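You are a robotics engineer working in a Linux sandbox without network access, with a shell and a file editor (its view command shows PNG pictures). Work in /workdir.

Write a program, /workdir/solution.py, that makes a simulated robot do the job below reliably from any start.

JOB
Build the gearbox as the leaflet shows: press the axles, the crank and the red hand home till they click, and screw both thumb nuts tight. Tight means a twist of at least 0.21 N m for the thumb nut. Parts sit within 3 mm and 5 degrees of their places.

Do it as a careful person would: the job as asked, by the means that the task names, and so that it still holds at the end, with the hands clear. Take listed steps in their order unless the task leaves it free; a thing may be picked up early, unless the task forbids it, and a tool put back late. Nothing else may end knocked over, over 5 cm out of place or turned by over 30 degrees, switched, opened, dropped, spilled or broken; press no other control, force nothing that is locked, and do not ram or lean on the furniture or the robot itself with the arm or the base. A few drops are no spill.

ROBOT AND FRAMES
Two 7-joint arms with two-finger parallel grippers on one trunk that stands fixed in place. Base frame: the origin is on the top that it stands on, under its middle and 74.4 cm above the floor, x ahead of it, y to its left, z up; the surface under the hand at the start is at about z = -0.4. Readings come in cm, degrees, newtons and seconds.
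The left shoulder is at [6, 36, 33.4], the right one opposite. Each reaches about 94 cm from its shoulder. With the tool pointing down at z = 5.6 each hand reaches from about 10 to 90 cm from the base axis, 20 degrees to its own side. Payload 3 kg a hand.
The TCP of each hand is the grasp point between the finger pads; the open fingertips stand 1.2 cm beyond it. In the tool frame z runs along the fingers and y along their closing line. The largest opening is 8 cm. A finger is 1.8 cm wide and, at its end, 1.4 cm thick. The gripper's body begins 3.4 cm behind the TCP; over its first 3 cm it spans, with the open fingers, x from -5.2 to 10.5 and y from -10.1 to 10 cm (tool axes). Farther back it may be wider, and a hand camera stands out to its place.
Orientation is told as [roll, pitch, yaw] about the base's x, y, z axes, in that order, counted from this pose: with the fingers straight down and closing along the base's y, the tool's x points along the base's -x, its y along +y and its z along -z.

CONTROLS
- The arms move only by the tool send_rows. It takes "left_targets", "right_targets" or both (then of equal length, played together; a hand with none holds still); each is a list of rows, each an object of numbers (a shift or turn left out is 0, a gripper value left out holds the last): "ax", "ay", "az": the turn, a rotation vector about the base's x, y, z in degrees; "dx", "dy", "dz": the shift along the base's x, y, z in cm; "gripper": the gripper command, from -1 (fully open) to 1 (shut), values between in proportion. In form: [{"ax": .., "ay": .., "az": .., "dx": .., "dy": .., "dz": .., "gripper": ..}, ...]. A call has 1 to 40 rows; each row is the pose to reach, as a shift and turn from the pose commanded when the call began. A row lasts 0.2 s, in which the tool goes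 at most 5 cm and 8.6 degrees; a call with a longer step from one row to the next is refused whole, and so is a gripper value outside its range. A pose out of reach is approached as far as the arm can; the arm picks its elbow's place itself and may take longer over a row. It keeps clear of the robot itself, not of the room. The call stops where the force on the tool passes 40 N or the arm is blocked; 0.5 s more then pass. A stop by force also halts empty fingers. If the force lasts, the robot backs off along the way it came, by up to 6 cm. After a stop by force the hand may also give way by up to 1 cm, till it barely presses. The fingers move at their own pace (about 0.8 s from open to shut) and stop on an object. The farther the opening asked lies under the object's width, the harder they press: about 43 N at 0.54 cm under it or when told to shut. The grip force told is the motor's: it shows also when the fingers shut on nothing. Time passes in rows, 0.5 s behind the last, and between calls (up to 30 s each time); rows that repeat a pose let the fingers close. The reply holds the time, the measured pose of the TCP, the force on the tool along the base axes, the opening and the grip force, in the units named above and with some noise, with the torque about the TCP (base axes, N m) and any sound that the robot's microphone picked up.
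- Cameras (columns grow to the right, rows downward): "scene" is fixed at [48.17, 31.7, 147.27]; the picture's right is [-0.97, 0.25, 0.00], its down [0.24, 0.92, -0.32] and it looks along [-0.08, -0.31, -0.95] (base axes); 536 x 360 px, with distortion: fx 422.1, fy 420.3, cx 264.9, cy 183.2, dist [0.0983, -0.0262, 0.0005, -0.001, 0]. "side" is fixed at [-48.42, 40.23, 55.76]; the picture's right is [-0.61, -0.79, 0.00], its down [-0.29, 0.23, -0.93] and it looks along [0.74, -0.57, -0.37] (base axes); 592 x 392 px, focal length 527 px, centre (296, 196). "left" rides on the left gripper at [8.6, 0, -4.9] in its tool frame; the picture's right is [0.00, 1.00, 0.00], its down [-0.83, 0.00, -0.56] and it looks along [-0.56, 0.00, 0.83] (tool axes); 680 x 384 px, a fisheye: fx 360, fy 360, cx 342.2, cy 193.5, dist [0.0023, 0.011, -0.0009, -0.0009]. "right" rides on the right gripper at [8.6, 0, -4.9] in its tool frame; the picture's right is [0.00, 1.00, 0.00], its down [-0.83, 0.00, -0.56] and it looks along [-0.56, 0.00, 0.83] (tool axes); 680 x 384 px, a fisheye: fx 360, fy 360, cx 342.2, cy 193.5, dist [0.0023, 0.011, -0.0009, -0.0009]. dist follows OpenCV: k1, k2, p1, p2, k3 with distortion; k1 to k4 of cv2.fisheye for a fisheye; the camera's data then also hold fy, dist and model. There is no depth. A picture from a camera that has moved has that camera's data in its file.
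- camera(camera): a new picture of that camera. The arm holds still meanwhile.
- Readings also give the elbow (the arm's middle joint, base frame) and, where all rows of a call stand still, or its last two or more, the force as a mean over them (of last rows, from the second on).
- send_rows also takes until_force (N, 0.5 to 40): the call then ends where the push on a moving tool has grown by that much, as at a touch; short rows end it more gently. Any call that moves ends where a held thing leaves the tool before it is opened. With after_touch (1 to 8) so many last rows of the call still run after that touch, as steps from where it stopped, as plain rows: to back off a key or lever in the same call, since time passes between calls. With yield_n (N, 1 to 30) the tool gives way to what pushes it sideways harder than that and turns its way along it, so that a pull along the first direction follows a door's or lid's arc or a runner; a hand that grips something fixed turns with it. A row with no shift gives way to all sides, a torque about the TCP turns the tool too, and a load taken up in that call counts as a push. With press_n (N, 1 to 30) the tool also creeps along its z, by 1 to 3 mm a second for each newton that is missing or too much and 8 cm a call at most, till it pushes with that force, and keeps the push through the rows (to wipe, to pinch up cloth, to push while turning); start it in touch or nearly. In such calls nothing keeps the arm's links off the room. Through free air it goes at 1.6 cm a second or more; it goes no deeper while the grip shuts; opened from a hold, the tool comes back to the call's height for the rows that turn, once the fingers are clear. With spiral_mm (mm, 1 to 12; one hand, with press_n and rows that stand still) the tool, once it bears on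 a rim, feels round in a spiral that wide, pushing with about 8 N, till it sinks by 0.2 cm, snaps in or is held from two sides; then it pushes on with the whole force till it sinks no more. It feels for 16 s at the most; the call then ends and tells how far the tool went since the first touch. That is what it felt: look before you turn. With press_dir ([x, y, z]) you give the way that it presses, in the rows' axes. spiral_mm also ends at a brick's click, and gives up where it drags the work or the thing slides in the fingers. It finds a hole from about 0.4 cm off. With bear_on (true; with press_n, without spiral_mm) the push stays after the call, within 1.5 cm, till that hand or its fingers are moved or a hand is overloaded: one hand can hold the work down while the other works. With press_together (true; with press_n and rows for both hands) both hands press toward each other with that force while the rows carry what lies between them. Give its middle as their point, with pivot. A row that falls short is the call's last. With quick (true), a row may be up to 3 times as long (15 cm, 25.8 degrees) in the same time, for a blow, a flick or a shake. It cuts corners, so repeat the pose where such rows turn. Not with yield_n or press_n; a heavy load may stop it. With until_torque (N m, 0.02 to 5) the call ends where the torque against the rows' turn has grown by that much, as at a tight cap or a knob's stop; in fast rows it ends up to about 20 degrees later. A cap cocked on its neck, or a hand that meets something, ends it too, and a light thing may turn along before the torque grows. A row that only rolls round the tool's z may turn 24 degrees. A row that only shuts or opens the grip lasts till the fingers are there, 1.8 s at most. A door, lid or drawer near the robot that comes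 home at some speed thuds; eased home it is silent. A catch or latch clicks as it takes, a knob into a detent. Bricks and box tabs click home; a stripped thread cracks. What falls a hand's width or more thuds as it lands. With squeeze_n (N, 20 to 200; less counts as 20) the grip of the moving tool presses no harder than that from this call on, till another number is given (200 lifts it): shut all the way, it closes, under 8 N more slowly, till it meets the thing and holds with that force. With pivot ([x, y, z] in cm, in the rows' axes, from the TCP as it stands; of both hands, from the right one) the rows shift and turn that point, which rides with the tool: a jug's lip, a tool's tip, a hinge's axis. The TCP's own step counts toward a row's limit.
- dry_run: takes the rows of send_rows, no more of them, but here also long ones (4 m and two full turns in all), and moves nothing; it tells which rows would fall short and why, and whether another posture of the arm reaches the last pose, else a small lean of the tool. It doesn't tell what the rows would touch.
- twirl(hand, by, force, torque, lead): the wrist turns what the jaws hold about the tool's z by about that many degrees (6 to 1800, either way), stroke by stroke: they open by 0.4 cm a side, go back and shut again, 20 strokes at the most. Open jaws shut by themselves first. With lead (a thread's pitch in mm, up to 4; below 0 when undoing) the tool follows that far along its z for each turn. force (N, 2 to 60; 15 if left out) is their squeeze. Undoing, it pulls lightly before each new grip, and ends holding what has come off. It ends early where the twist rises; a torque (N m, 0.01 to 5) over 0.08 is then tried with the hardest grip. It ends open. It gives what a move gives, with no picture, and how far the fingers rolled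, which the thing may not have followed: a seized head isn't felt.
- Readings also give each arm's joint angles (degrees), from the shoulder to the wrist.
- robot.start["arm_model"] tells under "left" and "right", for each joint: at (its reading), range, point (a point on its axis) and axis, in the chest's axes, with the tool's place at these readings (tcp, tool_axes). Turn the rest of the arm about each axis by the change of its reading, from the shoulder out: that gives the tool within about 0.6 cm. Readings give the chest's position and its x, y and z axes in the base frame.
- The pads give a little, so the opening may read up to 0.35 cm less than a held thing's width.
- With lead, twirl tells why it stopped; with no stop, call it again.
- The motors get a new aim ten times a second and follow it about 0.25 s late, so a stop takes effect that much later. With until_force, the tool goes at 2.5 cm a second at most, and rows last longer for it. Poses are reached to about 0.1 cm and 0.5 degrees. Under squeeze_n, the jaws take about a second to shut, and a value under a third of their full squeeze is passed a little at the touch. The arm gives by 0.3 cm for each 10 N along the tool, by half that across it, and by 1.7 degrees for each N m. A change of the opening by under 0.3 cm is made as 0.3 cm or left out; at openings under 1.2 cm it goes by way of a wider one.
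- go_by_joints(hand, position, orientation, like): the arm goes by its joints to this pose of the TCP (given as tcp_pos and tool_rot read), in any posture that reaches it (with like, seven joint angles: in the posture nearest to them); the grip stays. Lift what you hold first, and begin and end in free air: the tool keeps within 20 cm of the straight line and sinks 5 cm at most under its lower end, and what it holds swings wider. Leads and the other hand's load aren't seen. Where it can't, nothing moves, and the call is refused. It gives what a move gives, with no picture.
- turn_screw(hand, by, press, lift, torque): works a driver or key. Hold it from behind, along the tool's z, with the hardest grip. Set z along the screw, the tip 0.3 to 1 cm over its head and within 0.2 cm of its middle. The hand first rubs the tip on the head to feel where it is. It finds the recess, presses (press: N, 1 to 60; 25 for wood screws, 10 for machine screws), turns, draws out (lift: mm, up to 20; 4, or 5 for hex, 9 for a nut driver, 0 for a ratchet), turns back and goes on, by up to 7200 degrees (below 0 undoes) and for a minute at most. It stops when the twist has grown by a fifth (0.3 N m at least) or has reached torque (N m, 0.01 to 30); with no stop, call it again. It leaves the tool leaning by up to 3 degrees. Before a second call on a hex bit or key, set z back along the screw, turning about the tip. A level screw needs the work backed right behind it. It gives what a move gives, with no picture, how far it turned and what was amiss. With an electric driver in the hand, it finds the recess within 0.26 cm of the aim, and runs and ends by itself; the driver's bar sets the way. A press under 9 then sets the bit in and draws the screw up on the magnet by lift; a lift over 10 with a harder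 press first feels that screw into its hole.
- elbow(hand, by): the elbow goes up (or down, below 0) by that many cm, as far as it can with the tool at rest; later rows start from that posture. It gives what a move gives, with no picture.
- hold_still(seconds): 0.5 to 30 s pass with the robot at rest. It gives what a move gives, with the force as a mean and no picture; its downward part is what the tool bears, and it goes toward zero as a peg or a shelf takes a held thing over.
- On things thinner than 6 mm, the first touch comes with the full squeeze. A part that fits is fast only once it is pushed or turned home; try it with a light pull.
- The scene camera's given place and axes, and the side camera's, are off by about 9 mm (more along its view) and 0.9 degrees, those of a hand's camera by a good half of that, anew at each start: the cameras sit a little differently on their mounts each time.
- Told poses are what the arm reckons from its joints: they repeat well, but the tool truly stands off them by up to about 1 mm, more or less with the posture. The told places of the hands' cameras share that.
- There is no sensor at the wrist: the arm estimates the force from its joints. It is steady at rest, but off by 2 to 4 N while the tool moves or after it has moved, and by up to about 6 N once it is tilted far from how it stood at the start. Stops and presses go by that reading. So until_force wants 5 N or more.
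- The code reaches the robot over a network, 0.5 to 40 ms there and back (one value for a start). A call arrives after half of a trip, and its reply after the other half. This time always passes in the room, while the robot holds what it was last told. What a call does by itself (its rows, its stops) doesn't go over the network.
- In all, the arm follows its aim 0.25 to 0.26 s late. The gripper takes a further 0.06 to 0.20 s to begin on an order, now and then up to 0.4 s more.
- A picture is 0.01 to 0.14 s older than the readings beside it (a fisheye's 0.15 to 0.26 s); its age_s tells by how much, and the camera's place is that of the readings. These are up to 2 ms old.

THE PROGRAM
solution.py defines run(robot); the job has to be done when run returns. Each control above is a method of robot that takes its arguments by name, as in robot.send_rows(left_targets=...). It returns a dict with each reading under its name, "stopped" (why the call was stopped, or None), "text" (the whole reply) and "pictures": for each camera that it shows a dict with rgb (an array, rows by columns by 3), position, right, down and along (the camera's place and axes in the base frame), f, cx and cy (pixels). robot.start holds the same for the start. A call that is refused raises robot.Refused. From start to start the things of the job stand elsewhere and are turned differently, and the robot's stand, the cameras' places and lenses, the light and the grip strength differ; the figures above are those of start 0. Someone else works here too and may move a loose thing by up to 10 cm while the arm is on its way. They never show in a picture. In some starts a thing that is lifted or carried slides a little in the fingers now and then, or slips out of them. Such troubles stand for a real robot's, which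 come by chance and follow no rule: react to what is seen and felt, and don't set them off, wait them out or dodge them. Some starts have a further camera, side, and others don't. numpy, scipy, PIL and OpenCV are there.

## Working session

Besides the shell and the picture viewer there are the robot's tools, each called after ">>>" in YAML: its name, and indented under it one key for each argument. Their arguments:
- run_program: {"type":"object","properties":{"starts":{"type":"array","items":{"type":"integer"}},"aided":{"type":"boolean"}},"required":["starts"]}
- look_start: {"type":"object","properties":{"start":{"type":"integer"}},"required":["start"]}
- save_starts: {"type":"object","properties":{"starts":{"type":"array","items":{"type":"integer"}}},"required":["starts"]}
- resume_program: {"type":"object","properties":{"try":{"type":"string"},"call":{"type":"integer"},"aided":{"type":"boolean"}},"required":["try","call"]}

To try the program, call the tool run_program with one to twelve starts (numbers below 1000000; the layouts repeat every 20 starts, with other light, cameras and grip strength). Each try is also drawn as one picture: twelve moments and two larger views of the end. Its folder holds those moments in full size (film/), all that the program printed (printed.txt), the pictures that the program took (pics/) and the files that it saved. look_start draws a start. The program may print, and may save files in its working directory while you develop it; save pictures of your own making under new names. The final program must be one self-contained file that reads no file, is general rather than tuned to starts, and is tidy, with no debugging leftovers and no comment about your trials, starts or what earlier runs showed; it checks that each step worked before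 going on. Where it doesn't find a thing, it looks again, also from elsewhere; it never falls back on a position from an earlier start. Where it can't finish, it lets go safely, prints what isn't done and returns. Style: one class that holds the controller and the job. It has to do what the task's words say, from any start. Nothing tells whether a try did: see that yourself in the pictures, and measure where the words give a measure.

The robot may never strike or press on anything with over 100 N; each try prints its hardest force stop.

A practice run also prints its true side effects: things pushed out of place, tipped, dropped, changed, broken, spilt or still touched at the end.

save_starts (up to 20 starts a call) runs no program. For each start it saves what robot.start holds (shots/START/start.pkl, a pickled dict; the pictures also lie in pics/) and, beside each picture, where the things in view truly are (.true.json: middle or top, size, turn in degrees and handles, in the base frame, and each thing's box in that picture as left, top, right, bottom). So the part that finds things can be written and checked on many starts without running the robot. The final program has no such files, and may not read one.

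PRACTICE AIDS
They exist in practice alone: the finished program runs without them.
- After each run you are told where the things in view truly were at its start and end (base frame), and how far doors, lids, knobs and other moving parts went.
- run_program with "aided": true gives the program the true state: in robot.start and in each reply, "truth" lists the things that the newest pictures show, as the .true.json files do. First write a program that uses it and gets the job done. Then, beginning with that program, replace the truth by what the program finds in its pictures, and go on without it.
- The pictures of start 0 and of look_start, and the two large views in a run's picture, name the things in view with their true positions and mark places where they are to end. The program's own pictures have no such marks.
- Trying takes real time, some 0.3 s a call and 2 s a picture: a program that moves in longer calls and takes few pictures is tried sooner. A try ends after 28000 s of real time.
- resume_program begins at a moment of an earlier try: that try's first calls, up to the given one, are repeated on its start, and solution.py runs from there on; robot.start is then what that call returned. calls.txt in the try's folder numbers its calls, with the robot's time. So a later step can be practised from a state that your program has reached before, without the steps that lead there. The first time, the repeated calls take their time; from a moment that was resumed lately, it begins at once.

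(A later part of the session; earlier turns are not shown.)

```bash
cd /workdir && ls && cat dev/fresh.py && wc -l src/*.py && ls runs | tail -20
```

```text
data
dev
mk.sh
pics
runs
shots
solution.py
src
start0
v
import pickle,re
self.skip=set(range(20)); R=[]
h='right'; self.park('left'); self.grip(h,0)
sp=np.array(list(product(range(20,60,2),range(-70,20,2),[self.table]))); room=np.minimum(self.block_gaps(sp,self.blocks()),cv2.distanceTransform(self.wood,cv2.DIST_L2,5)[self.cells(sp)]); room=np.minimum(room,self.margin[self.cells(sp)]-4)
room[np.abs(np.hypot(*(sp-self.shoulder[h]).T[:2])-50)>14]=0
for pitch in (0,45,55,62,70,80,-20,-28,-36,-45):
    opts=[]
    for c in sp[np.argsort(-room)[:25:4]]:
      for yaw in range(0,360,30):
        T=self.pose(c+self.toward(yaw)*5*np.sign(pitch)+(0,0,8),yaw,pitch)@self.DOWN
        C,r=self.tool_balls(self.raised(T,-7)[None],0)
        if (self.block_gaps(C[0],self.blocks())-r).min()>1: opts.append(SimpleNamespace(way=[self.raised(T,3),T],opening=0,cost=0))
    try: s=self.go_to(self.stations(h,opts,self.blocks()))
    except self.Setback: print('  TOUCH none',pitch); continue
    G=self.raised(s.way[-1],-7.5); self.lower(h,G,.2); print('  TOUCH',pitch,round(self.tool(h)[2,3]-self.table,2)); self.move(h,s.way[0])
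def dry(h,foot,bearing,pitch,z):
    a=self.shoulder[foot]*(1,1,0)+self.toward(bearing)*24+(0,0,z); b=a-self.toward(bearing)*16
    T=self.pose(a,bearing+180*(pitch<0),pitch)@self.DOWN
    hi=self.shifted(T,self.toward(bearing)*6+(0,0,13))
    s=next(self.stations(h,[SimpleNamespace(way=[hi],cost=0,opening=2.6)]),None)
    if not s or not self.travel(h,s.joints): print('  no station',h,bearing,pitch); return
    P=[T]+[self.shifted(T,(b-a)*(k+24)/62) for k in range(39)]
    t=self.robot.dry_run(**self.rows(h,P))['text']; m=re.search(r'row (\d+)',t)
    print('  DRY',h,bearing,pitch,z,m and round(self.apart(P[max(int(m[1])-2,0)][:3,3],self.shoulder[foot]),1),t[t.find('(',t.find('short')):][:50] if not R else ''); R.append(t)
self.grip('right',2.6)
for bearing in (-90,-50,-20):
    for pitch,z in (35,1),(50,1),(57,2),(64,2),(72,3),(-24,1),(-35,3): dry('right','left',bearing,pitch,z)
self.park('right'); self.grip('left',2.6)
for bearing in (-50,):
    for pitch,z in (57,2),(64,2),(72,3),(-24,1),(-35,3): dry('left','left',bearing,pitch,z)
   56 src/10_head.py
   33 src/15_things.py
   38 src/16_init.py
   53 src/18_kinds.py
   75 src/20_see.py
  116 src/22_fit.py
  153 src/24_find.py
  405 src/30_kin.py
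  197 src/40_survey.py
  150 src/50_plan.py
  298 src/60_handle.py
 1574 total
028_start38
028_start39
029_start41
029_start43
029_start48
029_start57
030_start22
030_start23
030_start24
030_start25
031_start25
032_start31
034_start20
034_start3
035_start10
035_start16
035_start4
036_start10
036_start16
036_start4
```

```bash
cd /workdir && cat src/10_head.py src/15_things.py src/16_init.py src/18_kinds.py
```

```text
"""Builds the gearbox of the leaflet with two arms and their hand cameras.

Lengths are in cm, angles in degrees and forces in N. Places are in the robot's base frame,
and a pose is a 4 x 4 matrix.
"""
import re
from heapq import merge
from itertools import islice, product
from types import SimpleNamespace

import cv2
import numpy as np
from scipy.optimize import least_squares, minimize
from scipy.sparse.csgraph import dijkstra
from scipy.spatial import ConvexHull
from scipy.spatial.transform import Rotation


class GearboxBuilder:
    """The controller (kinematics, collision checks, moves, vision) and the assembly job."""

    # ------------------------------------------------------------------ the robot
    HANDS = ("left", "right")
    SIDE = {"left": 1, "right": -1}
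    DOWN = np.diag([-1.0, 1.0, -1.0, 1.0])
    # Modified Denavit-Hartenberg rows: length, sine of the twist, offset.
    LINKS = ((0, 0, 0), (0, -1, 0), (0, 1, 31.6), (8.25, 1, 0), (-8.25, -1, 38.4), (0, 1, 0), (8.8, 1, 0))
    TOOL_LENGTH = 20.7
    JOINT_SIGN = {"left": np.array([-1, 1, -1, -1, -1, -1, -1]), "right": np.array([1, 1, 1, -1, 1, -1, 1])}
    JOINT_ZERO = np.array([0, 0, 0, 0, 0, 180, 0])
    # Balls that cover an arm: link, centre in the link's frame, radius.
    ARM = np.array([
        (0, -1, 0, -28.4, 8.9), (0, -7, 0, -29, 9), (1, 0, -7.5, 0, 6), (1, 0, -3, -6, 5.5), (1, 0, 0, -12, 6),
        (1, 0, 0, -18, 7.5), (2, 0, 0, 0, 6), (2, 0, 0, 7.5, 6), (2, 0, -7, 3, 6), (2, 0, -12, 0, 6),
        (2, 0, -17, 0, 6), (3, 0, 0, -10, 6), (3, 0, 0, -6, 5), (3, 8, 6, 0, 5.5), (3, 8, 0, 0, 5.5),
        (4, -8, 9.5, 0, 6), (4, 0, 0, 6, 5.5), (4, -8, 6, 0, 5.5), (4, -8.25, 16.4, 0, 6), (5, 0, 7.5, 0, 5.5),
        (5, 0, 4, -17, 4), (6, 0, 0, 0, 5), (6, 8.8, -1, 0, 4.8), (6, 8.8, 3.5, 0, 5.2), (7, 0, 0, 7, 4.8)])
    # Balls that cover the gripper's body and its camera, in the tool frame.
    PALM = np.array(
        [(0, y, -5.7, 2.3) for y in range(-8, 9, 2)] + [(0, y, -9.5, 3.0) for y in (-7.4, -3.7, 0, 3.7, 7.4)]
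        + [(x, y, -4.4, 1.0) for x in (-1, 1) for y in (-9.2, 9.2)]
        + [(0, -6.5, -13, 2.8), (0, 6.5, -13, 2.8), (9.3, 0, -6.0, 2.3), (5.5, 0, -7.5, 1.5), (-4.0, 0, -7.2, 2.4)])
    MAST = np.array(
        [(0, 0, 1, 6.2), (0, 0, 5, 6.0)] + [(x, y, 11.2, 2.2) for x in (3.5, 6.8) for y in (-1.5, 1.5)]
        + [(-4.5, 0, 11.5, 3.5), (-9.5, 0, 12, 4.5)] + [(-0.21 * z, 0, 12 + z, 3.0) for z in range(0, 90, 4)])
    # Corners of a generous hull round one finger, from its pad outward.
    FINGER = np.array([(x, y, z) for x in (-1.4, 1.4) for y, z in ((-0.2, 1.6), (1.9, 1.6), (-0.2, -3.4), (3.6, -3.4))])
    # The corner of each open finger that faces the camera, and the middle of the pads along the tool.
    TIPS = {"neutral": [np.array([(0.87, 4.05 * side, 0.93), (0.87, 5.45 * side, 0.93), (0.87, 5.45 * side, -0.55)])
                        for side in (1, -1)]}
    CAMERA = (8.6, 0, -4.9)
    PAD = 0.35
    GIVE = 0.03
    MOST_STRAIN = 4.0
    # Leans of the tool about the fingers' closing line; at those over zero the camera is on the upper side.
    TILTS = (0, 20, -20, 32, -32, 41, -41, 50, 57)

    # ------------------------------------------------------------------ the things
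    # A colour is where all its rows are positive. A row weighs log(R/G), log(G/B) and log brightness,
    # each taken relative to the table's wood, and adds a constant.
    COLOURS = {
        "any": ((0, 0, 0, 1),),
        "wood": ((1, 0, 0, .06), (-1, 0, 0, .06), (0, 1, 0, .1), (0, -1, 0, .1)),
        "beech": ((1, .2, 0, -.052), (-1, 0, 0, .2), (-1, .6, 0, .075), (0, -1, -.15, .27)),
        "grey": ((-.5, -.85, 0, -.17), (0, 1, 0, .55), (1, -.6, 0, .2), (-1, .6, 0, .09), (0, 0, .3, .3)),
        "neutral": ((-.5, -.85, 0, -.1), (0, 1, 0, .55)),
        "steel": ((-.5, -.85, 0, -.14), (0, 1, 0, .55)),
        "blue": ((0, -1, 0, -.5),),
        "green": ((-1, .6, 0, -.3),),
        "orange": ((1, -.17, 0, -.22), (-.4, 1, 0, .2), (.6, .5, .1, -.15)),
        "red": ((1, -.6, 0, -.48), (.4, -1, 0, -.2)),
        "brass": ((0, 1, .15, -.27), (-1, .17, 0, .2), (1, 0, 0, .2)),
        "brown": ((1, -.6, 0, -.085), (-1, .6, 0, .35), (0, 0, -.3, -.04), (-1, 0, 0, .36)),
        "black": ((0, -.3, -.3, -.35), (1, -.6, 0, .2), (-1, .6, 0, .12), (0, 1, 0, .6), (0, -1, 0, .3))}
    FOOT_PLATE = 0.2
    PLATE = 2.0
    HOLES = (-8.175, -2.725, 2.725, 8.175)
    STUDS = (-14.48, 14.48)
    STUD_TOP = 10.8
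    SLOTS = (-6, -2, 2, 6)
    # The studs' pitch, and the twist in N m that a nut has to resist: 0.21 and a margin for the reading.
    PITCH, TIGHT = 0.125, 0.3
    # Where a hole is felt for, in turn: along the fingers' pads, where a part may be off most, and across them.
    PECKS = ((0, 0), (0.2, 0), (-0.2, 0), (0, 0.18), (0, -0.18), (0.4, 0), (-0.4, 0),
             (0.25, 0.2), (-0.25, -0.2), (0.25, -0.2), (-0.25, 0.2), (0.6, 0), (-0.6, 0))
    # The map of the table has cells of 1 cm and reaches this far each way from the robot.
    MAP = 130
    # The leaflet leans back from its lower edge by at least this slope, and is no higher than this.
    LEAN, LEAFLET_TOP = 0.4, 28.5
    # The leaflet's steps: the part, its place along the base, the height of its foot over the table
    # where it meets its hole or pin and where it is home, and how it goes on.
    STEPS = (
        [("axle", x, 2.0, 0.8, "press") for x in HOLES]
        + [(f"{size} collar", x, 8.1, 2.0, "slide") for size, x in zip(("short", "short", "medium", "tall"), HOLES)]
        + [("pinion", HOLES[0], 8.1, 3.0, "slide"), ("white gear", HOLES[1], 8.1, 3.0, "mesh"),
           ("blue gear", HOLES[2], 8.1, 4.1, "mesh"), ("green gear", HOLES[3], 8.1, 5.2, "mesh")]
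        + [("sleeve", x, 10.8, 2.0, "slide") for x in STUDS]
        + [("bridge", 0.0, 10.8, 7.35, "slide"), ("ring", HOLES[3], 10.5, 8.35, "slide")]
        + [("nut", x, 10.8, 8.35, "screw") for x in STUDS]
        + [("crank", HOLES[0], 9.9, 8.87, "press"), ("red hand", HOLES[3], 10.5, 9.52, "press")])

    class Setback(Exception):
        """A try did not work out: what went wrong, and the things that have to be looked for."""

    def __init__(self, robot):
        self.robot, self.state = robot, robot.start
        self.random = np.random.default_rng(0)
        model = robot.start["arm_model"]
        self.shoulder = {hand: np.add(robot.start["chest position"], model[hand]["point"][0]) for hand in self.HANDS}
        self.limits = {hand: np.array(model[hand]["range"]) for hand in self.HANDS}
        self.seating = {hand: np.eye(4) for hand in self.HANDS}
        self.aim = {hand: self.tool(hand) for hand in self.HANDS}
        self.barred = {hand: [] for hand in self.HANDS}
        self.tints = {hand: [] for hand in self.HANDS}
        self.kinds = self.catalogue()
        self.parts, self.base, self.load = [], None, None
        self.clicked = self.base_confirmed = False
        self.steps = [SimpleNamespace(name=name, x=x, entry=entry, home=home, how=how)
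                      for name, x, entry, home, how in self.STEPS]
        self.table = -0.5
        self.wood = np.zeros((2 * self.MAP, 2 * self.MAP), np.uint8)
        self.margin = np.full(self.wood.shape, -99.0)
        self.free = np.array([(self.shoulder[hand] + 14 * self.toward(angle) - (back, 0, 0))[:2]
                              for hand in self.HANDS for angle in range(0, 360, 45) for back in (0, 20)])
        self.walls = self.backward = None
        for hand in self.HANDS:
            self.widen_room(self.robot_balls(hand, self.joints(hand))[:, :2])

    # ================================================================== the kit
    def catalogue(self):
        """Every kind of thing: its coloured solids (z is its axis, 0 its foot) and the ways it can lie."""
        cylinder, box = self.cylinder, self.box

        def kind(count, shape, hold=(0, 0), rests=((0, 0),), falls=(), **traits):
            corners = np.vstack([np.vstack(solids) for solids in shape.values()])
            colour, solids = next(iter(shape.items()))
            cue = np.vstack(solids)

            def resting(pitch, roll=0):
                pose = self.pose(pitch=pitch, roll=roll)
                return self.raised(pose, -self.apply(pose, corners)[:, 2].min() * bool(pitch or roll))

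            return SimpleNamespace(**{**dict(
                count=count, shape=shape, grip=hold[0], width=hold[1], corners=corners, colour=colour,
                height=corners[:, 2].max(), top=corners[np.hypot(*corners.T[:2]) < 2.5, 2].max(initial=0), length=np.ptp(cue, axis=0).max(),
                rests=[resting(*angles) for angles in rests], falls=[resting(*np.atleast_1d(angles)) for angles in falls],
                middle=(solids[0].mean(0) + (cue.min(0) + cue.max(0)) / 2) / 2,
                area=ConvexHull(cue, qhull_options="QJ").area / 4,
                turns=1, shifts=(0,), skews=range(-75, 91, 15), mirror=0.0, ends=1, sway=35, straddle=0.0), **traits})

        def turned(colour, *steps):
            return {colour: [cylinder(radius, 0, top) for radius, top in steps]}

        label = box((9.5, 15.5), (-4.7, -2.9), (self.PLATE + 0.04,))
        pointer = np.array([(x, y, z) for x, y in ((0.9, 0.4), (0.9, -0.4), (2.35, 0)) for z in (0, 0.45)])
        bearings = [cylinder(0.97 if 5 < abs(x) < 10 else 0.46, 1, 1, x) for x in self.HOLES + self.STUDS]
        return {
            "base": kind(1, {"green": [label], "orange": [label * (-1, 1, 1)],
                             "grey": [box((-16.5, 16.5), (-5, 5), (self.PLATE,))],
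                             "any": [cylinder(0.43, self.PLATE, self.PLATE, x) for x in self.HOLES]}, turns=2),
            "holder": kind(1, {"beech": [box((-8.5, 8.5), (-2.5, 2.5), (0, 3))]}, turns=2),
            "axle": kind(4, turned("steel", (0.39, 7.45)), (5.8, 0.8), falls=(90,), mirror=7.45, ends=2, sway=-1),
            "short collar": kind(2, turned("brass", (0.9, 1.0)), (1.0, 1.8), falls=(90,), ends=2),
            "medium collar": kind(1, turned("brass", (0.9, 2.1)), (1.5, 1.8), falls=(90,), ends=2, sway=24),
            "tall collar": kind(1, turned("brass", (0.9, 3.2)), (2.5, 1.8), falls=(90,), ends=2, sway=16),
            "pinion": kind(1, turned("orange", (1.85, 1), (0.9, 5.6), (0.5, 6.85)), (4.6, 1.8), falls=(103,), sway=24),
            "white gear": kind(1, turned("grey", (3.55, 1), (1.05, 4.3)), (3.4, 2.1), falls=(130,), straddle=1.3),
            "blue gear": kind(1, turned("blue", (3.55, 1), (1.05, 3.2)), (3.1, 2.1), falls=(141,), straddle=1.3),
            "green gear": kind(1, turned("green", (3.55, 1), (0.9, 4.05), (0.5, 5.3)), (3.1, 1.8), falls=(127,)),
            "sleeve": kind(2, turned("black", (1.1, 5.35)), (4.7, 2.2), falls=(90,), ends=2, sway=12, straddle=1.3),
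            "bridge": kind(1, {"brown": [box((-16.45, 16.45), (-1.58, 1.58), (0, 1))], "any": bearings}, (1.0, 3.2),
                           turns=2, shifts=(0, 3, -3, 6, -6), skews=(0,)),
            "ring": kind(1, turned("brass", (2.5, 0.9)), (1.0, 5.0), straddle=2.6),
            "nut": kind(2, {"brass": [cylinder(1.48, 0.5, 1.6), cylinder(0.7, 0, 0.6)]}, (1.2, 3.0),
                        falls=(90, 180), sway=20, straddle=1.3),
            "crank": kind(1, {"orange": [cylinder(1.1, 0, 1.6), box((0, 3.92), (-0.65, 0.65), (0, 0.6))],
                              "black": [cylinder(0.57, 0.6, 2.8, 3.33)]}, (1.6, 2.2), ((6.5, 90), (6.5, -90), (0, 0)),
                          turns=8, skews=range(-45, 46, 15)),
            "red hand": kind(1, {"red": [cylinder(1.1, 0, 1.6), pointer]}, (1.45, 2.2),
                             falls=((28, 90), (28, -90), (0, 180)), turns=12)}
```

>>> run_program:
  starts: [31]
  aided: true

```text
start 31: the program ran to its end; ended at 263 s after 150 calls; force stops 0; side effects: none; picture: runs/037_start31/film.png
truly, at the start (base frame, cm): gearbox base middle [25.1, 24.3, 5.1], turned -130.0 degrees; short brass collar middle [13.3, 28.0, 0.2], turned -107.0 degrees; short brass collar middle [8.2, 18.9, 0.2], turned -35.0 degrees; medium brass collar middle [-10.7, -11.3, 0.8], turned -155.0 degrees; tall brass collar middle [6.3, 14.0, 1.3], turned -20.0 degrees; input pinion middle [45.1, 62.5, 3.2], turned -134.0 degrees; double gear middle [11.8, 1.9, 1.9], turned -37.0 degrees; double gear middle [23.9, 47.8, 1.3], turned -88.0 degrees; output gear middle [9.5, -12.1, 2.4], turned 30.0 degrees; pillar sleeve middle [44.8, 52.6, 2.4], turned -64.0 degrees; pillar sleeve middle [-0.3, -14.6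, 2.4], turned -143.0 degrees; wooden bridge middle [39.8, 15.0, 0.2], turned -116.0 degrees; scale ring middle [38.2, -15.3, 0.2], turned -145.0 degrees; steel axle middle [51.6, 45.9, 4.1], turned 127.0 degrees; steel axle middle [48.5, 43.5, 4.1], turned 127.0 degrees; steel axle middle [45.3, 41.1, 4.1], turned 127.0 degrees
truly, at the end (base frame, cm): gearbox base middle [25.1, 24.3, 5.1], turned -130.0 degrees; short brass collar middle [13.3, 28.0, 0.2], turned -107.0 degrees; short brass collar middle [8.2, 18.9, 0.2], turned -35.0 degrees; medium brass collar middle [-10.7, -11.3, 0.8], turned -155.0 degrees; tall brass collar middle [6.3, 14.0, 1.3], turned -20.0 degrees; input pinion middle [45.1, 62.5, 3.2], turned -134.0 degrees; double gear middle [11.8, 1.9, 1.9], turned -37.0 degrees; double gear middle [23.9, 47.8, 1.3], turned -88.0 degrees; output gear middle [9.5, -12.1, 2.4], turned 30.0 degrees; pillar sleeve middle [44.8, 52.6, 2.4], turned -64.0 degrees; pillar sleeve middle [-0.3, -14.6, 2.4], turned -143.0 degrees; wooden bridge middle [39.8, 15.0, 0.2], turned -116.0 degrees; scale ring middle [38.2, -15.3, 0.2], turned -145.0 degrees; steel axle middle [51.6, 45.9, 4.1], turned 127.0 degrees; steel axle middle [48.5, 43.5, 4.1], turned 127.0 degrees; steel axle middle [45.3, 41.1, 4.1], turned 127.0 degrees
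```

```bash
cd /workdir && cat src/30_kin.py
```

```text
    # ================================================================== geometry
    @staticmethod
    def pose(at=(0, 0, 0), yaw=0.0, pitch=0.0, roll=0.0):
        matrix = np.eye(4)
        matrix[:3, :3] = Rotation.from_euler("xyz", (roll, pitch, yaw), degrees=True).as_matrix()
        matrix[:3, 3] = at
        return matrix

    @staticmethod
    def shifted(pose, by):
        moved = pose.copy()
        moved[:3, 3] += by
        return moved

    @classmethod
    def raised(cls, pose, by):
        return cls.shifted(pose, (0, 0, by))

    @staticmethod
    def apply(pose, points):
        return np.asarray(points, float) @ pose[:3, :3].T + pose[:3, 3]

    @staticmethod
    def heading(vector):
        return float(np.degrees(np.arctan2(vector[1], vector[0])))

    @staticmethod
    def toward(angle):
        return np.array([np.cos(np.radians(angle)), np.sin(np.radians(angle)), 0.0])

    @staticmethod
    def wrap(angle, period=360.0):
        return (angle + period / 2) % period - period / 2

    @staticmethod
    def apart(first, second):
        """Distance of two places as seen from above."""
        return float(np.hypot(first[0] - second[0], first[1] - second[1]))

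    # ================================================================== kinematics
    def frames(self, hand, joints):
        """Frames of the shoulder, the seven links and the tool, for each row of joint readings."""
        angles = np.radians(np.atleast_2d(joints) * self.JOINT_SIGN[hand] + self.JOINT_ZERO)
        chain = [np.tile(self.shifted(np.eye(4), self.shoulder[hand]), (len(angles), 1, 1))]
        for angle, (length, twist, offset) in zip(angles.T, self.LINKS):
            flat = 1 - abs(twist)
            turn = np.tile(np.eye(4), (len(angles), 1, 1))
            turn[:, 0, 0] = turn[:, 1, 1] = np.cos(angle)
            turn[:, 1, 0], turn[:, 0, 1], turn[:, 2, 3] = np.sin(angle), -np.sin(angle), offset
            link = np.array([[1, 0, 0, length], [0, flat, -twist, 0], [0, twist, flat, 0], [0, 0, 0, 1]])
            chain.append(chain[-1] @ link @ turn)
        chain.append(chain[-1] @ self.raised(np.diag([-1.0, -1, 1, 1]), self.TOOL_LENGTH))
        return np.stack(chain, 1)

    def postures(self, hand, tool):
        """All postures for a tool pose, by branch and by the swing of the wrist about the tool's axis.

        Returns their joint readings (NaN where there is none) and their swings; 0 is the plain posture.
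        """
        upper, bend, fore, crook = self.LINKS[2][2], self.LINKS[3][0], self.LINKS[4][2], self.LINKS[6][0]
        axis = tool[:3, 2]
        line = tool[:3, 3] - self.TOOL_LENGTH * axis - self.shoulder[hand]
        plain = np.cross(axis, (-line[1], line[0], 0))
        plain /= np.linalg.norm(plain)
        swing = np.radians(np.arange(-180, 180, 5))[:, None]
        x6 = np.cos(swing) * plain + np.sin(swing) * np.cross(axis, plain)
        wrist = line - crook * x6
        first, second = np.hypot(upper, bend), np.hypot(fore, bend)

        def dot(a, b):
            return (a * b).sum(-1, keepdims=True)

        found = []
        with np.errstate(invalid="ignore"):
            q4 = (np.arccos((first ** 2 + second ** 2 - dot(wrist, wrist)) / (2 * first * second))
                  - np.pi - np.arctan2(bend, upper) - np.arctan2(bend, fore))
            across = upper * np.sin(q4) + bend * np.cos(q4) - bend
            along = upper * np.cos(q4) - bend * np.sin(q4) + fore
            out, up = dot(wrist, x6), -dot(wrist, axis)
            q7 = np.arctan2(dot(x6, tool[:3, 1]), -dot(x6, tool[:3, 0]))
            for flip, mirror in product((1, -1), repeat=2):
                q6 = (np.arctan2(out, up) + flip * np.arccos(along / np.hypot(out, up))) % (2 * np.pi)
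                y4, x5 = np.sin(q6) * x6 - np.cos(q6) * axis, np.cos(q6) * x6 + np.sin(q6) * axis
                x4 = (wrist - along * y4) / across
                q5 = np.arctan2(-dot(x5, np.cross(x4, y4)), dot(x5, x4))
                x3, z3 = np.cos(q4) * x4 - np.sin(q4) * y4, np.sin(q4) * x4 + np.cos(q4) * y4
                q1, q2 = np.arctan2(mirror * z3[:, 1:2], mirror * z3[:, :1]), mirror * np.arccos(z3[:, 2:])
                y2 = np.hstack([-np.sin(q1), np.cos(q1), 0 * q1])
                q3 = np.arctan2(dot(x3, y2), dot(x3, np.cross(y2, z3)))
                found.append(np.hstack([q1, q2, q3, q4, q5, q6, q7]))
        joints = (np.degrees(np.vstack(found)) - self.JOINT_ZERO) * self.JOINT_SIGN[hand]
        middle = self.limits[hand][6].mean()
        joints[:, 6] = middle + self.wrap(joints[:, 6] - middle)
        return joints, np.tile(np.degrees(swing[:, 0]), 4)

    def slack(self, hand, joints):
        """How far each joint is from its nearer end."""
        return np.minimum(joints - self.limits[hand][:, 0], self.limits[hand][:, 1] - joints)

    def joints(self, hand):
        return np.array(self.state[f"{hand}_joint angles"], float)

    def tool(self, hand):
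        return self.pose(self.state[f"{hand}_tcp_pos"], *self.state[f"{hand}_tool_rot"][::-1]) @ self.DOWN

    def opening(self, hand):
        return float(self.state[f"{hand}_opening"])

    def force(self, hand):
        return np.array(self.state[f"{hand}_ft_force"], float)

    def other(self, hand):
        return self.HANDS[hand == self.HANDS[0]]

    # ================================================================== collision checks
    def tool_balls(self, tools, opening, load=()):
        """Balls over the gripper, its fingers and its load, for each tool pose."""
        finger = np.array([(-0.3, 0.7, 0.45, 0.75), (0.3, 0.7, 0.45, 0.75), (0, 1.0, -0.7, 1.0), (0, 1.7, -2.4, 1.2)])
        finger[:, 1] += opening / 2
        local = np.vstack([self.PALM, finger, finger * (1, -1, 1, 1), np.reshape(load, (-1, 4))])
        centres = np.einsum("nij,bj->nbi", tools[:, :3, :3], local[:, :3]) + tools[:, None, :3, 3]
        return centres, local[:, 3]

    def arm_balls(self, frames):
        links = frames[:, self.ARM[:, 0].astype(int)]
        return np.einsum("nbij,bj->nbi", links[..., :3, :3], self.ARM[:, 1:4]) + links[..., :3, 3], self.ARM[:, 4]

    def robot_balls(self, hand, joints):
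        """Rows of centre and radius that cover an arm and its gripper in one posture."""
        frames = self.frames(hand, joints)
        return np.vstack([np.c_[centres[0], radii]
                          for centres, radii in (self.arm_balls(frames), self.tool_balls(frames[:, -1], 8.0))])

    @staticmethod
    def ball_gap(centres, radii, others, other_radii):
        offsets = centres[:, :, None] - others[..., None, :, :]
        return (np.sqrt(np.einsum("...i,...i", offsets, offsets)) - radii[:, None] - other_radii).min((1, 2))

    @staticmethod
    def block_gaps(points, blocks):
        x, y, yaw, half_length, half_width, rounding, top = blocks.T
        dx, dy = points[:, :1] - x, points[:, 1:2] - y
        cos, sin = np.cos(np.radians(yaw)), np.sin(np.radians(yaw))
        beside = np.hypot(np.maximum(np.abs(dx * cos + dy * sin) - half_length, 0),
                          np.maximum(np.abs(dy * cos - dx * sin) - half_width, 0)) - rounding
        return np.hypot(np.maximum(beside, 0), np.maximum(points[:, 2:] - top, 0)).min(1, initial=99)

    def room_gap(self, centres, radii, blocks):
        """Least distance of each set of balls from the table, the walls, the leaflet and the things."""
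        height = centres[..., 2] - self.table
        feet = centres[..., :2] - self.LEAN * height[..., None] * self.backward
        leaflet = np.maximum(0.93 * self.margin[self.cells(feet)] - 0.7 - 0.05 * height, height - self.LEAFLET_TOP)
        gaps = np.min([height + 0.3, leaflet, -(centres[..., :2] @ self.walls[:, :2].T + self.walls[:, 2]).max(-1)], 0)
        if len(blocks):
            low = centres[..., 2] - radii < blocks[:, -1].max() + 4
            gaps[low] = np.minimum(gaps[low], self.block_gaps(centres[low], blocks))
        return (gaps - radii).min(1)

    def clearance(self, hand, joints, scene, opening, load=()):
        """Room to spare in each posture: below zero something would be touched."""
        frames = self.frames(hand, joints)
        arm, arm_radii = self.arm_balls(frames)
        tool, tool_radii = self.tool_balls(frames[:, -1], opening, load)
        link = self.ARM[:, 0]
        trunk, outer, wrist = link <= 2, link >= 3, link >= 5
        other, mast = ((balls[:, :3], balls[:, 3]) for balls in (scene.balls, self.MAST))
        return np.min([
            self.room_gap(tool, tool_radii, scene.blocks) - 0.2,
            self.room_gap(arm[:, outer], arm_radii[outer], scene.blocks) - 1.5,
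            self.ball_gap(tool, tool_radii, arm[:, trunk], arm_radii[trunk]) - 1.6,
            self.ball_gap(arm[:, wrist], arm_radii[wrist], arm[:, trunk], arm_radii[trunk]) - 2.0,
            self.ball_gap(tool, tool_radii, *other) - 2.8,
            self.ball_gap(arm[:, outer], arm_radii[outer], *other) - 3.5,
            self.ball_gap(tool, tool_radii, *mast) + 0.3,
            self.ball_gap(arm[:, outer], arm_radii[outer], *mast) - 1.0], 0)

    def scene(self, hand, blocks=None):
        """What an arm has to keep clear of: the things and the other arm, or some blocks and that arm parked."""
        other = self.other(hand)
        if blocks is None:
            return SimpleNamespace(balls=self.robot_balls(other, self.joints(other)), blocks=self.blocks())
        return SimpleNamespace(balls=self.robot_balls(other, self.rest_posture(other)), blocks=blocks)

    def widen_room(self, places):
        """The room is convex, so everything between places known to be free is free too."""
        points = np.vstack([self.free, places])
        hull = ConvexHull(points)
        self.free = points[hull.vertices]
        self.walls = hull.equations - (0, 0, 2.0)
        lengths = np.linalg.norm(points[hull.simplices[:, 0]] - points[hull.simplices[:, 1]], axis=1)
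        self.backward = self.walls[(lengths * (self.walls[:, 0] > 0.7)).argmax(), :2]

    # ================================================================== planning
    def rest_posture(self, hand):
        """The arm drawn in and up, and turned as far away from the other as the walls allow."""
        postures = np.array([(inward, -30, 0, 90, 0, 130, 0) for inward in range(-40, 41, 10)], float)
        room = self.room_gap(*self.tool_balls(self.frames(hand, postures)[:, -1], 8.0), ())
        return postures[np.minimum(room, 3).argmax()]

    def usable(self, hand, joints):
        """Which postures keep away from the joints' ends, from a stretched elbow and from a flipped wrist."""
        return (self.slack(hand, joints).min(1) > 1.5) & (joints[:, 3] > 38) & (np.abs(joints[:, 4]) < 110)

    def nearest_posture(self, hand, tool, like):
        joints = self.postures(hand, tool)[0]
        joints = joints[self.usable(hand, joints)]
        return joints[np.abs(joints - like).sum(1).argmin()] if len(joints) else None

    def trace(self, hand, joints, tools, scene, opening):
        """The postures in which an arm follows some tool poses, as far as it can."""
        postures = [joints]
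        for tool in tools:
            joints = self.nearest_posture(hand, tool, joints)
            if (joints is None or np.abs(joints - postures[-1]).max() > 35
                    or self.clearance(hand, joints, scene, opening)[0] < 0):
                break
            postures.append(joints)
        return postures[1:]

    def stations(self, hand, options, blocks=None):
        """Yields those options whose short way the tool can follow, the easiest first.

        Each gets its hand, the posture at the head of its way, and a cost for strain and tight room.
        """
        rated, scene, done = [], self.scene(hand, blocks), set()
        fixed = np.vstack([scene.balls + (0, 0, 0, 3), self.MAST])
        for option in options:
            centres, radii = self.tool_balls(np.array(option.way), option.opening)
            if self.room_gap(centres, radii, scene.blocks).min() < 0.2:
                continue
            room = min((self.block_gaps(centres[-1], scene.blocks) - radii).min(),
                       self.ball_gap(centres, radii, fixed[:, :3], fixed[:, 3]).min() / 6)
            joints, swing = self.postures(hand, option.way[-1])
            strain = (np.minimum(np.abs(swing) / 20, 2.5) + np.abs(joints[:, 2]) / 120
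                      + np.maximum(1 - self.slack(hand, joints) / (12, 12, 12, 5, 12, 8, 25), 0).sum(1)
                      + np.maximum(65 - joints[:, 3], 0) / 20 + 1.5 * np.clip(1 - room, 0, 1)
                      + sum(1.5 * (np.abs(joints - barred).max(1) < 30) for barred in self.barred[hand]))
            cost = option.cost + strain + np.abs(joints - self.joints(hand)).max(1) / 900
            order = np.flatnonzero(self.usable(hand, joints) & (strain < self.MOST_STRAIN))
            order = order[cost[order].argsort()]
            rated += [(cost[order[rank]], option, joints[order[rank]]) for rank in (0, 1, 4, 7, 12) if rank < len(order)]
        for cost, option, joints in sorted(rated, key=lambda row: row[0]):
            postures = [] if id(option) in done else self.trace(hand, joints, option.way[::-1], scene, option.opening)
            if len(postures) == len(option.way):
                done.add(id(option))
                yield SimpleNamespace(**{**vars(option), "hand": hand, "joints": postures[-1], "cost": cost})

    def route(self, hand, goal):
        """Postures that lead to the goal by straight joint moves without touching anything, or None."""
        start, scene, opening = self.joints(hand), self.scene(hand), self.opening(hand)
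        load = self.load.balls if self.carries(hand) else ()
        nodes = [start, goal]
        for end in (start, goal):
            tool = self.frames(hand, end)[0, -1]
            facing = self.heading(tool[:3, 3] - self.shoulder[hand])
            for (lean, fold), spin in product(((-8, 140), (-5, 115), (-30, 140), (20, 105), (3, 143), (12, 128)),
                                              (start[6], goal[6])):
                nodes.append([-self.SIDE[hand] * facing, lean, 0, fold, 0, 180 - lean - fold, spin])
            for out, up in product((-10, 0, 6, 12), (0, 7, 14)):
                near = self.nearest_posture(hand, self.shifted(tool, self.toward(facing) * out + (0, 0, up)), end)
                if near is not None and (out or up):
                    nodes.append(near)
        mix = self.random.random((120, 1))
        nodes = np.vstack([nodes, start + mix * (goal - start) + self.random.normal(0, 22, (120, 7))])
        room = self.clearance(hand, nodes, scene, opening, load)
        keep = (room > 1.0) & (self.slack(hand, nodes).min(1) > 2) & (nodes[:, 3] > 35)
        keep[:2] = True
        nodes, room = nodes[keep], room[keep]
        length = np.linalg.norm((nodes[:, None] - nodes) * (1, 1, 0.7, 0.8, 0.4, 0.4, 0.2), axis=2) + 15
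        length[:, 2:] += 10 * np.maximum(3 - room[2:], 0)
        if len(load):
            length += 3 * np.maximum(self.frames(hand, nodes)[:, -1, 2, 3] - 18, 0)
        cleared = set()
        for _ in range(400):
            before = dijkstra(length, indices=0, return_predecessors=True)[1]
            if before[1] < 0:
                break
            path = [1]
            while path[0]:
                path.insert(0, before[path[0]])
            for a, b in zip(path, path[1:]):
                if (a, b) not in cleared:
                    share = np.linspace(0, 1, int(length[a, b] / 2))
                    wanted = np.minimum(np.minimum(room[a] + 2 * share, room[b] + 2 * (1 - share)) - 0.4, 1.5)
                    between = nodes[a] + share[:, None] * (nodes[b] - nodes[a])
                    if (self.clearance(hand, between, scene, opening, load) < wanted).any():
                        length[a, b] = 0
                        break
                    cleared.add((a, b))
            else:
                return nodes[path[1:]]
        return None

    # ================================================================== moves
    def call(self, control, **arguments):
        """Runs one of the robot's controls, keeps its readings, listens for a click and watches a carried part."""
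        self.state = getattr(self.robot, control)(**arguments)
        self.clicked |= bool(re.search("snap|click", str(self.state.get("heard"))))
        if self.load:
            hand, part = self.load.hand, self.load.part
            if abs(self.opening(hand) - self.load.width) > 0.4:
                self.aim[hand], self.load.width = self.tool(hand), self.opening(hand)
                self.load = self.load if self.squeezes(hand) else None
                raise self.Setback(f"the {part.name} slipped", part)
            if self.squeezes(hand):
                part.pose = self.tool(hand) @ self.load.held

    def squeezes(self, hand):
        return self.opening(hand) > 0.3 and self.state[f"{hand}_finger_force"] > 5

    def carries(self, hand):
        return bool(self.load) and self.load.hand == hand

    def go_to(self, stations):
        """Takes an arm to the first of some stations that it gets to, with the other arm out of the way."""
        for station in islice(stations, 4):
            hand = station.hand
            if not self.carries(hand) and abs(self.opening(hand) - station.opening) > 0.15:
                self.grip(hand, station.opening)
            self.park(self.other(hand))
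            if self.travel(hand, station.joints):
                return station
            self.barred[hand].append(station.joints)
        raise self.Setback("the arm did not get there")

    def travel(self, hand, goal):
        """Takes an arm to a posture through free air; tells whether it got there."""
        if np.abs(goal - self.joints(hand)).max() < 0.3:
            return True
        route = self.route(hand, goal)
        for posture in () if route is None else route:
            before = self.joints(hand)
            if not self.swing(hand, posture):
                self.swing(hand, before)
                return False
        return route is not None

    def swing(self, hand, posture, halvings=3):
        """One straight joint move, made in halves if the tool's path bulges or sags, or is long under a load."""
        start = self.joints(hand)
        tools = self.frames(hand, np.linspace(start, posture, 11))[:, -1]
        path, tool = tools[:, :3, 3], tools[-1]
        bulge = np.linalg.norm(path - np.linspace(path[0], path[-1], 11), axis=1).max()
        if halvings and (bulge > 16 or path[:, 2].min() < path[[0, -1], 2].min() - 3.5
                         or self.carries(hand) and self.apart(path[0], path[-1]) > 25):
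            return all(self.swing(hand, stop, halvings - 1) for stop in ((start + posture) / 2, posture))
        turn = Rotation.from_matrix((tool @ self.DOWN)[:3, :3]).as_euler("xyz", degrees=True)
        try:
            self.call("go_by_joints", hand=hand, position=tool[:3, 3].tolist(), orientation=turn.tolist(),
                      like=posture.tolist())
        except self.robot.Refused:
            count = int(np.abs(posture - start).sum() / 3) + 2
            tools = self.frames(hand, np.linspace(start, posture, count))[1:, -1]
            return all(self.follow(hand, tools[first:first + 40]) for first in range(0, len(tools), 40))
        return self.arrived(hand, tool)

    def arrived(self, hand, goal):
        """Whether the last move reached its goal; notes the pose from which the next rows count."""
        miss = np.linalg.norm(self.tool(hand)[:3, 3] - goal[:3, 3])
        give = self.GIVE * np.linalg.norm(self.force(hand))
        there = not self.state["stopped"] and miss < 0.3 + 1.5 * give
        self.aim[hand] = goal if there else self.tool(hand)
        return there

    def park(self, hand):
        posture = self.rest_posture(hand)
        return np.abs(self.joints(hand) - posture).max() < 5 or self.travel(hand, posture)

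    @staticmethod
    def difference(goal, start):
        """The shift and the turn that lead from one pose to another."""
        turn = Rotation.from_matrix(goal[:3, :3] @ start[:3, :3].T).as_rotvec(degrees=True)
        return np.r_[goal[:3, 3] - start[:3, 3], turn]

    def rows(self, hand, poses):
        ways = (self.difference(pose, self.aim[hand]).tolist() for pose in poses)
        return {f"{hand}_targets": [dict(zip(("dx", "dy", "dz", "ax", "ay", "az"), way)) for way in ways]}

    def follow(self, hand, poses, **options):
        """Leads the tool through some poses, one for each row; tells whether it got to the last."""
        self.call("send_rows", **self.rows(hand, poses), **options)
        return self.arrived(hand, poses[-1])

    def move(self, hand, goal, pace=2.5, **options):
        """Moves the tool straight to a pose, so far in each row; tells whether it got there."""
        way = self.difference(goal, self.aim[hand])
        count = int(np.clip(np.ceil(max(np.linalg.norm(way[:3]) / pace, np.linalg.norm(way[3:]) / 8)), 1, 40))
        return self.follow(hand, [self.nudged(self.aim[hand], way * (row + 1) / count) for row in range(count)], **options)

    def above(self, hand, pose):
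        return self.tool(hand)[2, 3] - pose[2, 3]

    def lower(self, hand, goal, pace, force=7):
        """Goes down to a pose, unless a touch stops the tool twice at one height; returns how far over it that is."""
        last = np.inf
        for _ in range(8):
            if self.move(hand, goal, pace, until_force=force) or self.above(hand, goal) > last - 0.1:
                break
            last = self.above(hand, goal)
            self.move(hand, self.raised(goal, last + 0.25))
        return self.above(hand, goal)

    def grip(self, hand, opening, **options):
        self.call("send_rows", **{f"{hand}_targets": [{"gripper": float(np.clip(1 - opening / 4, -1, 1))}]}, **options)
```

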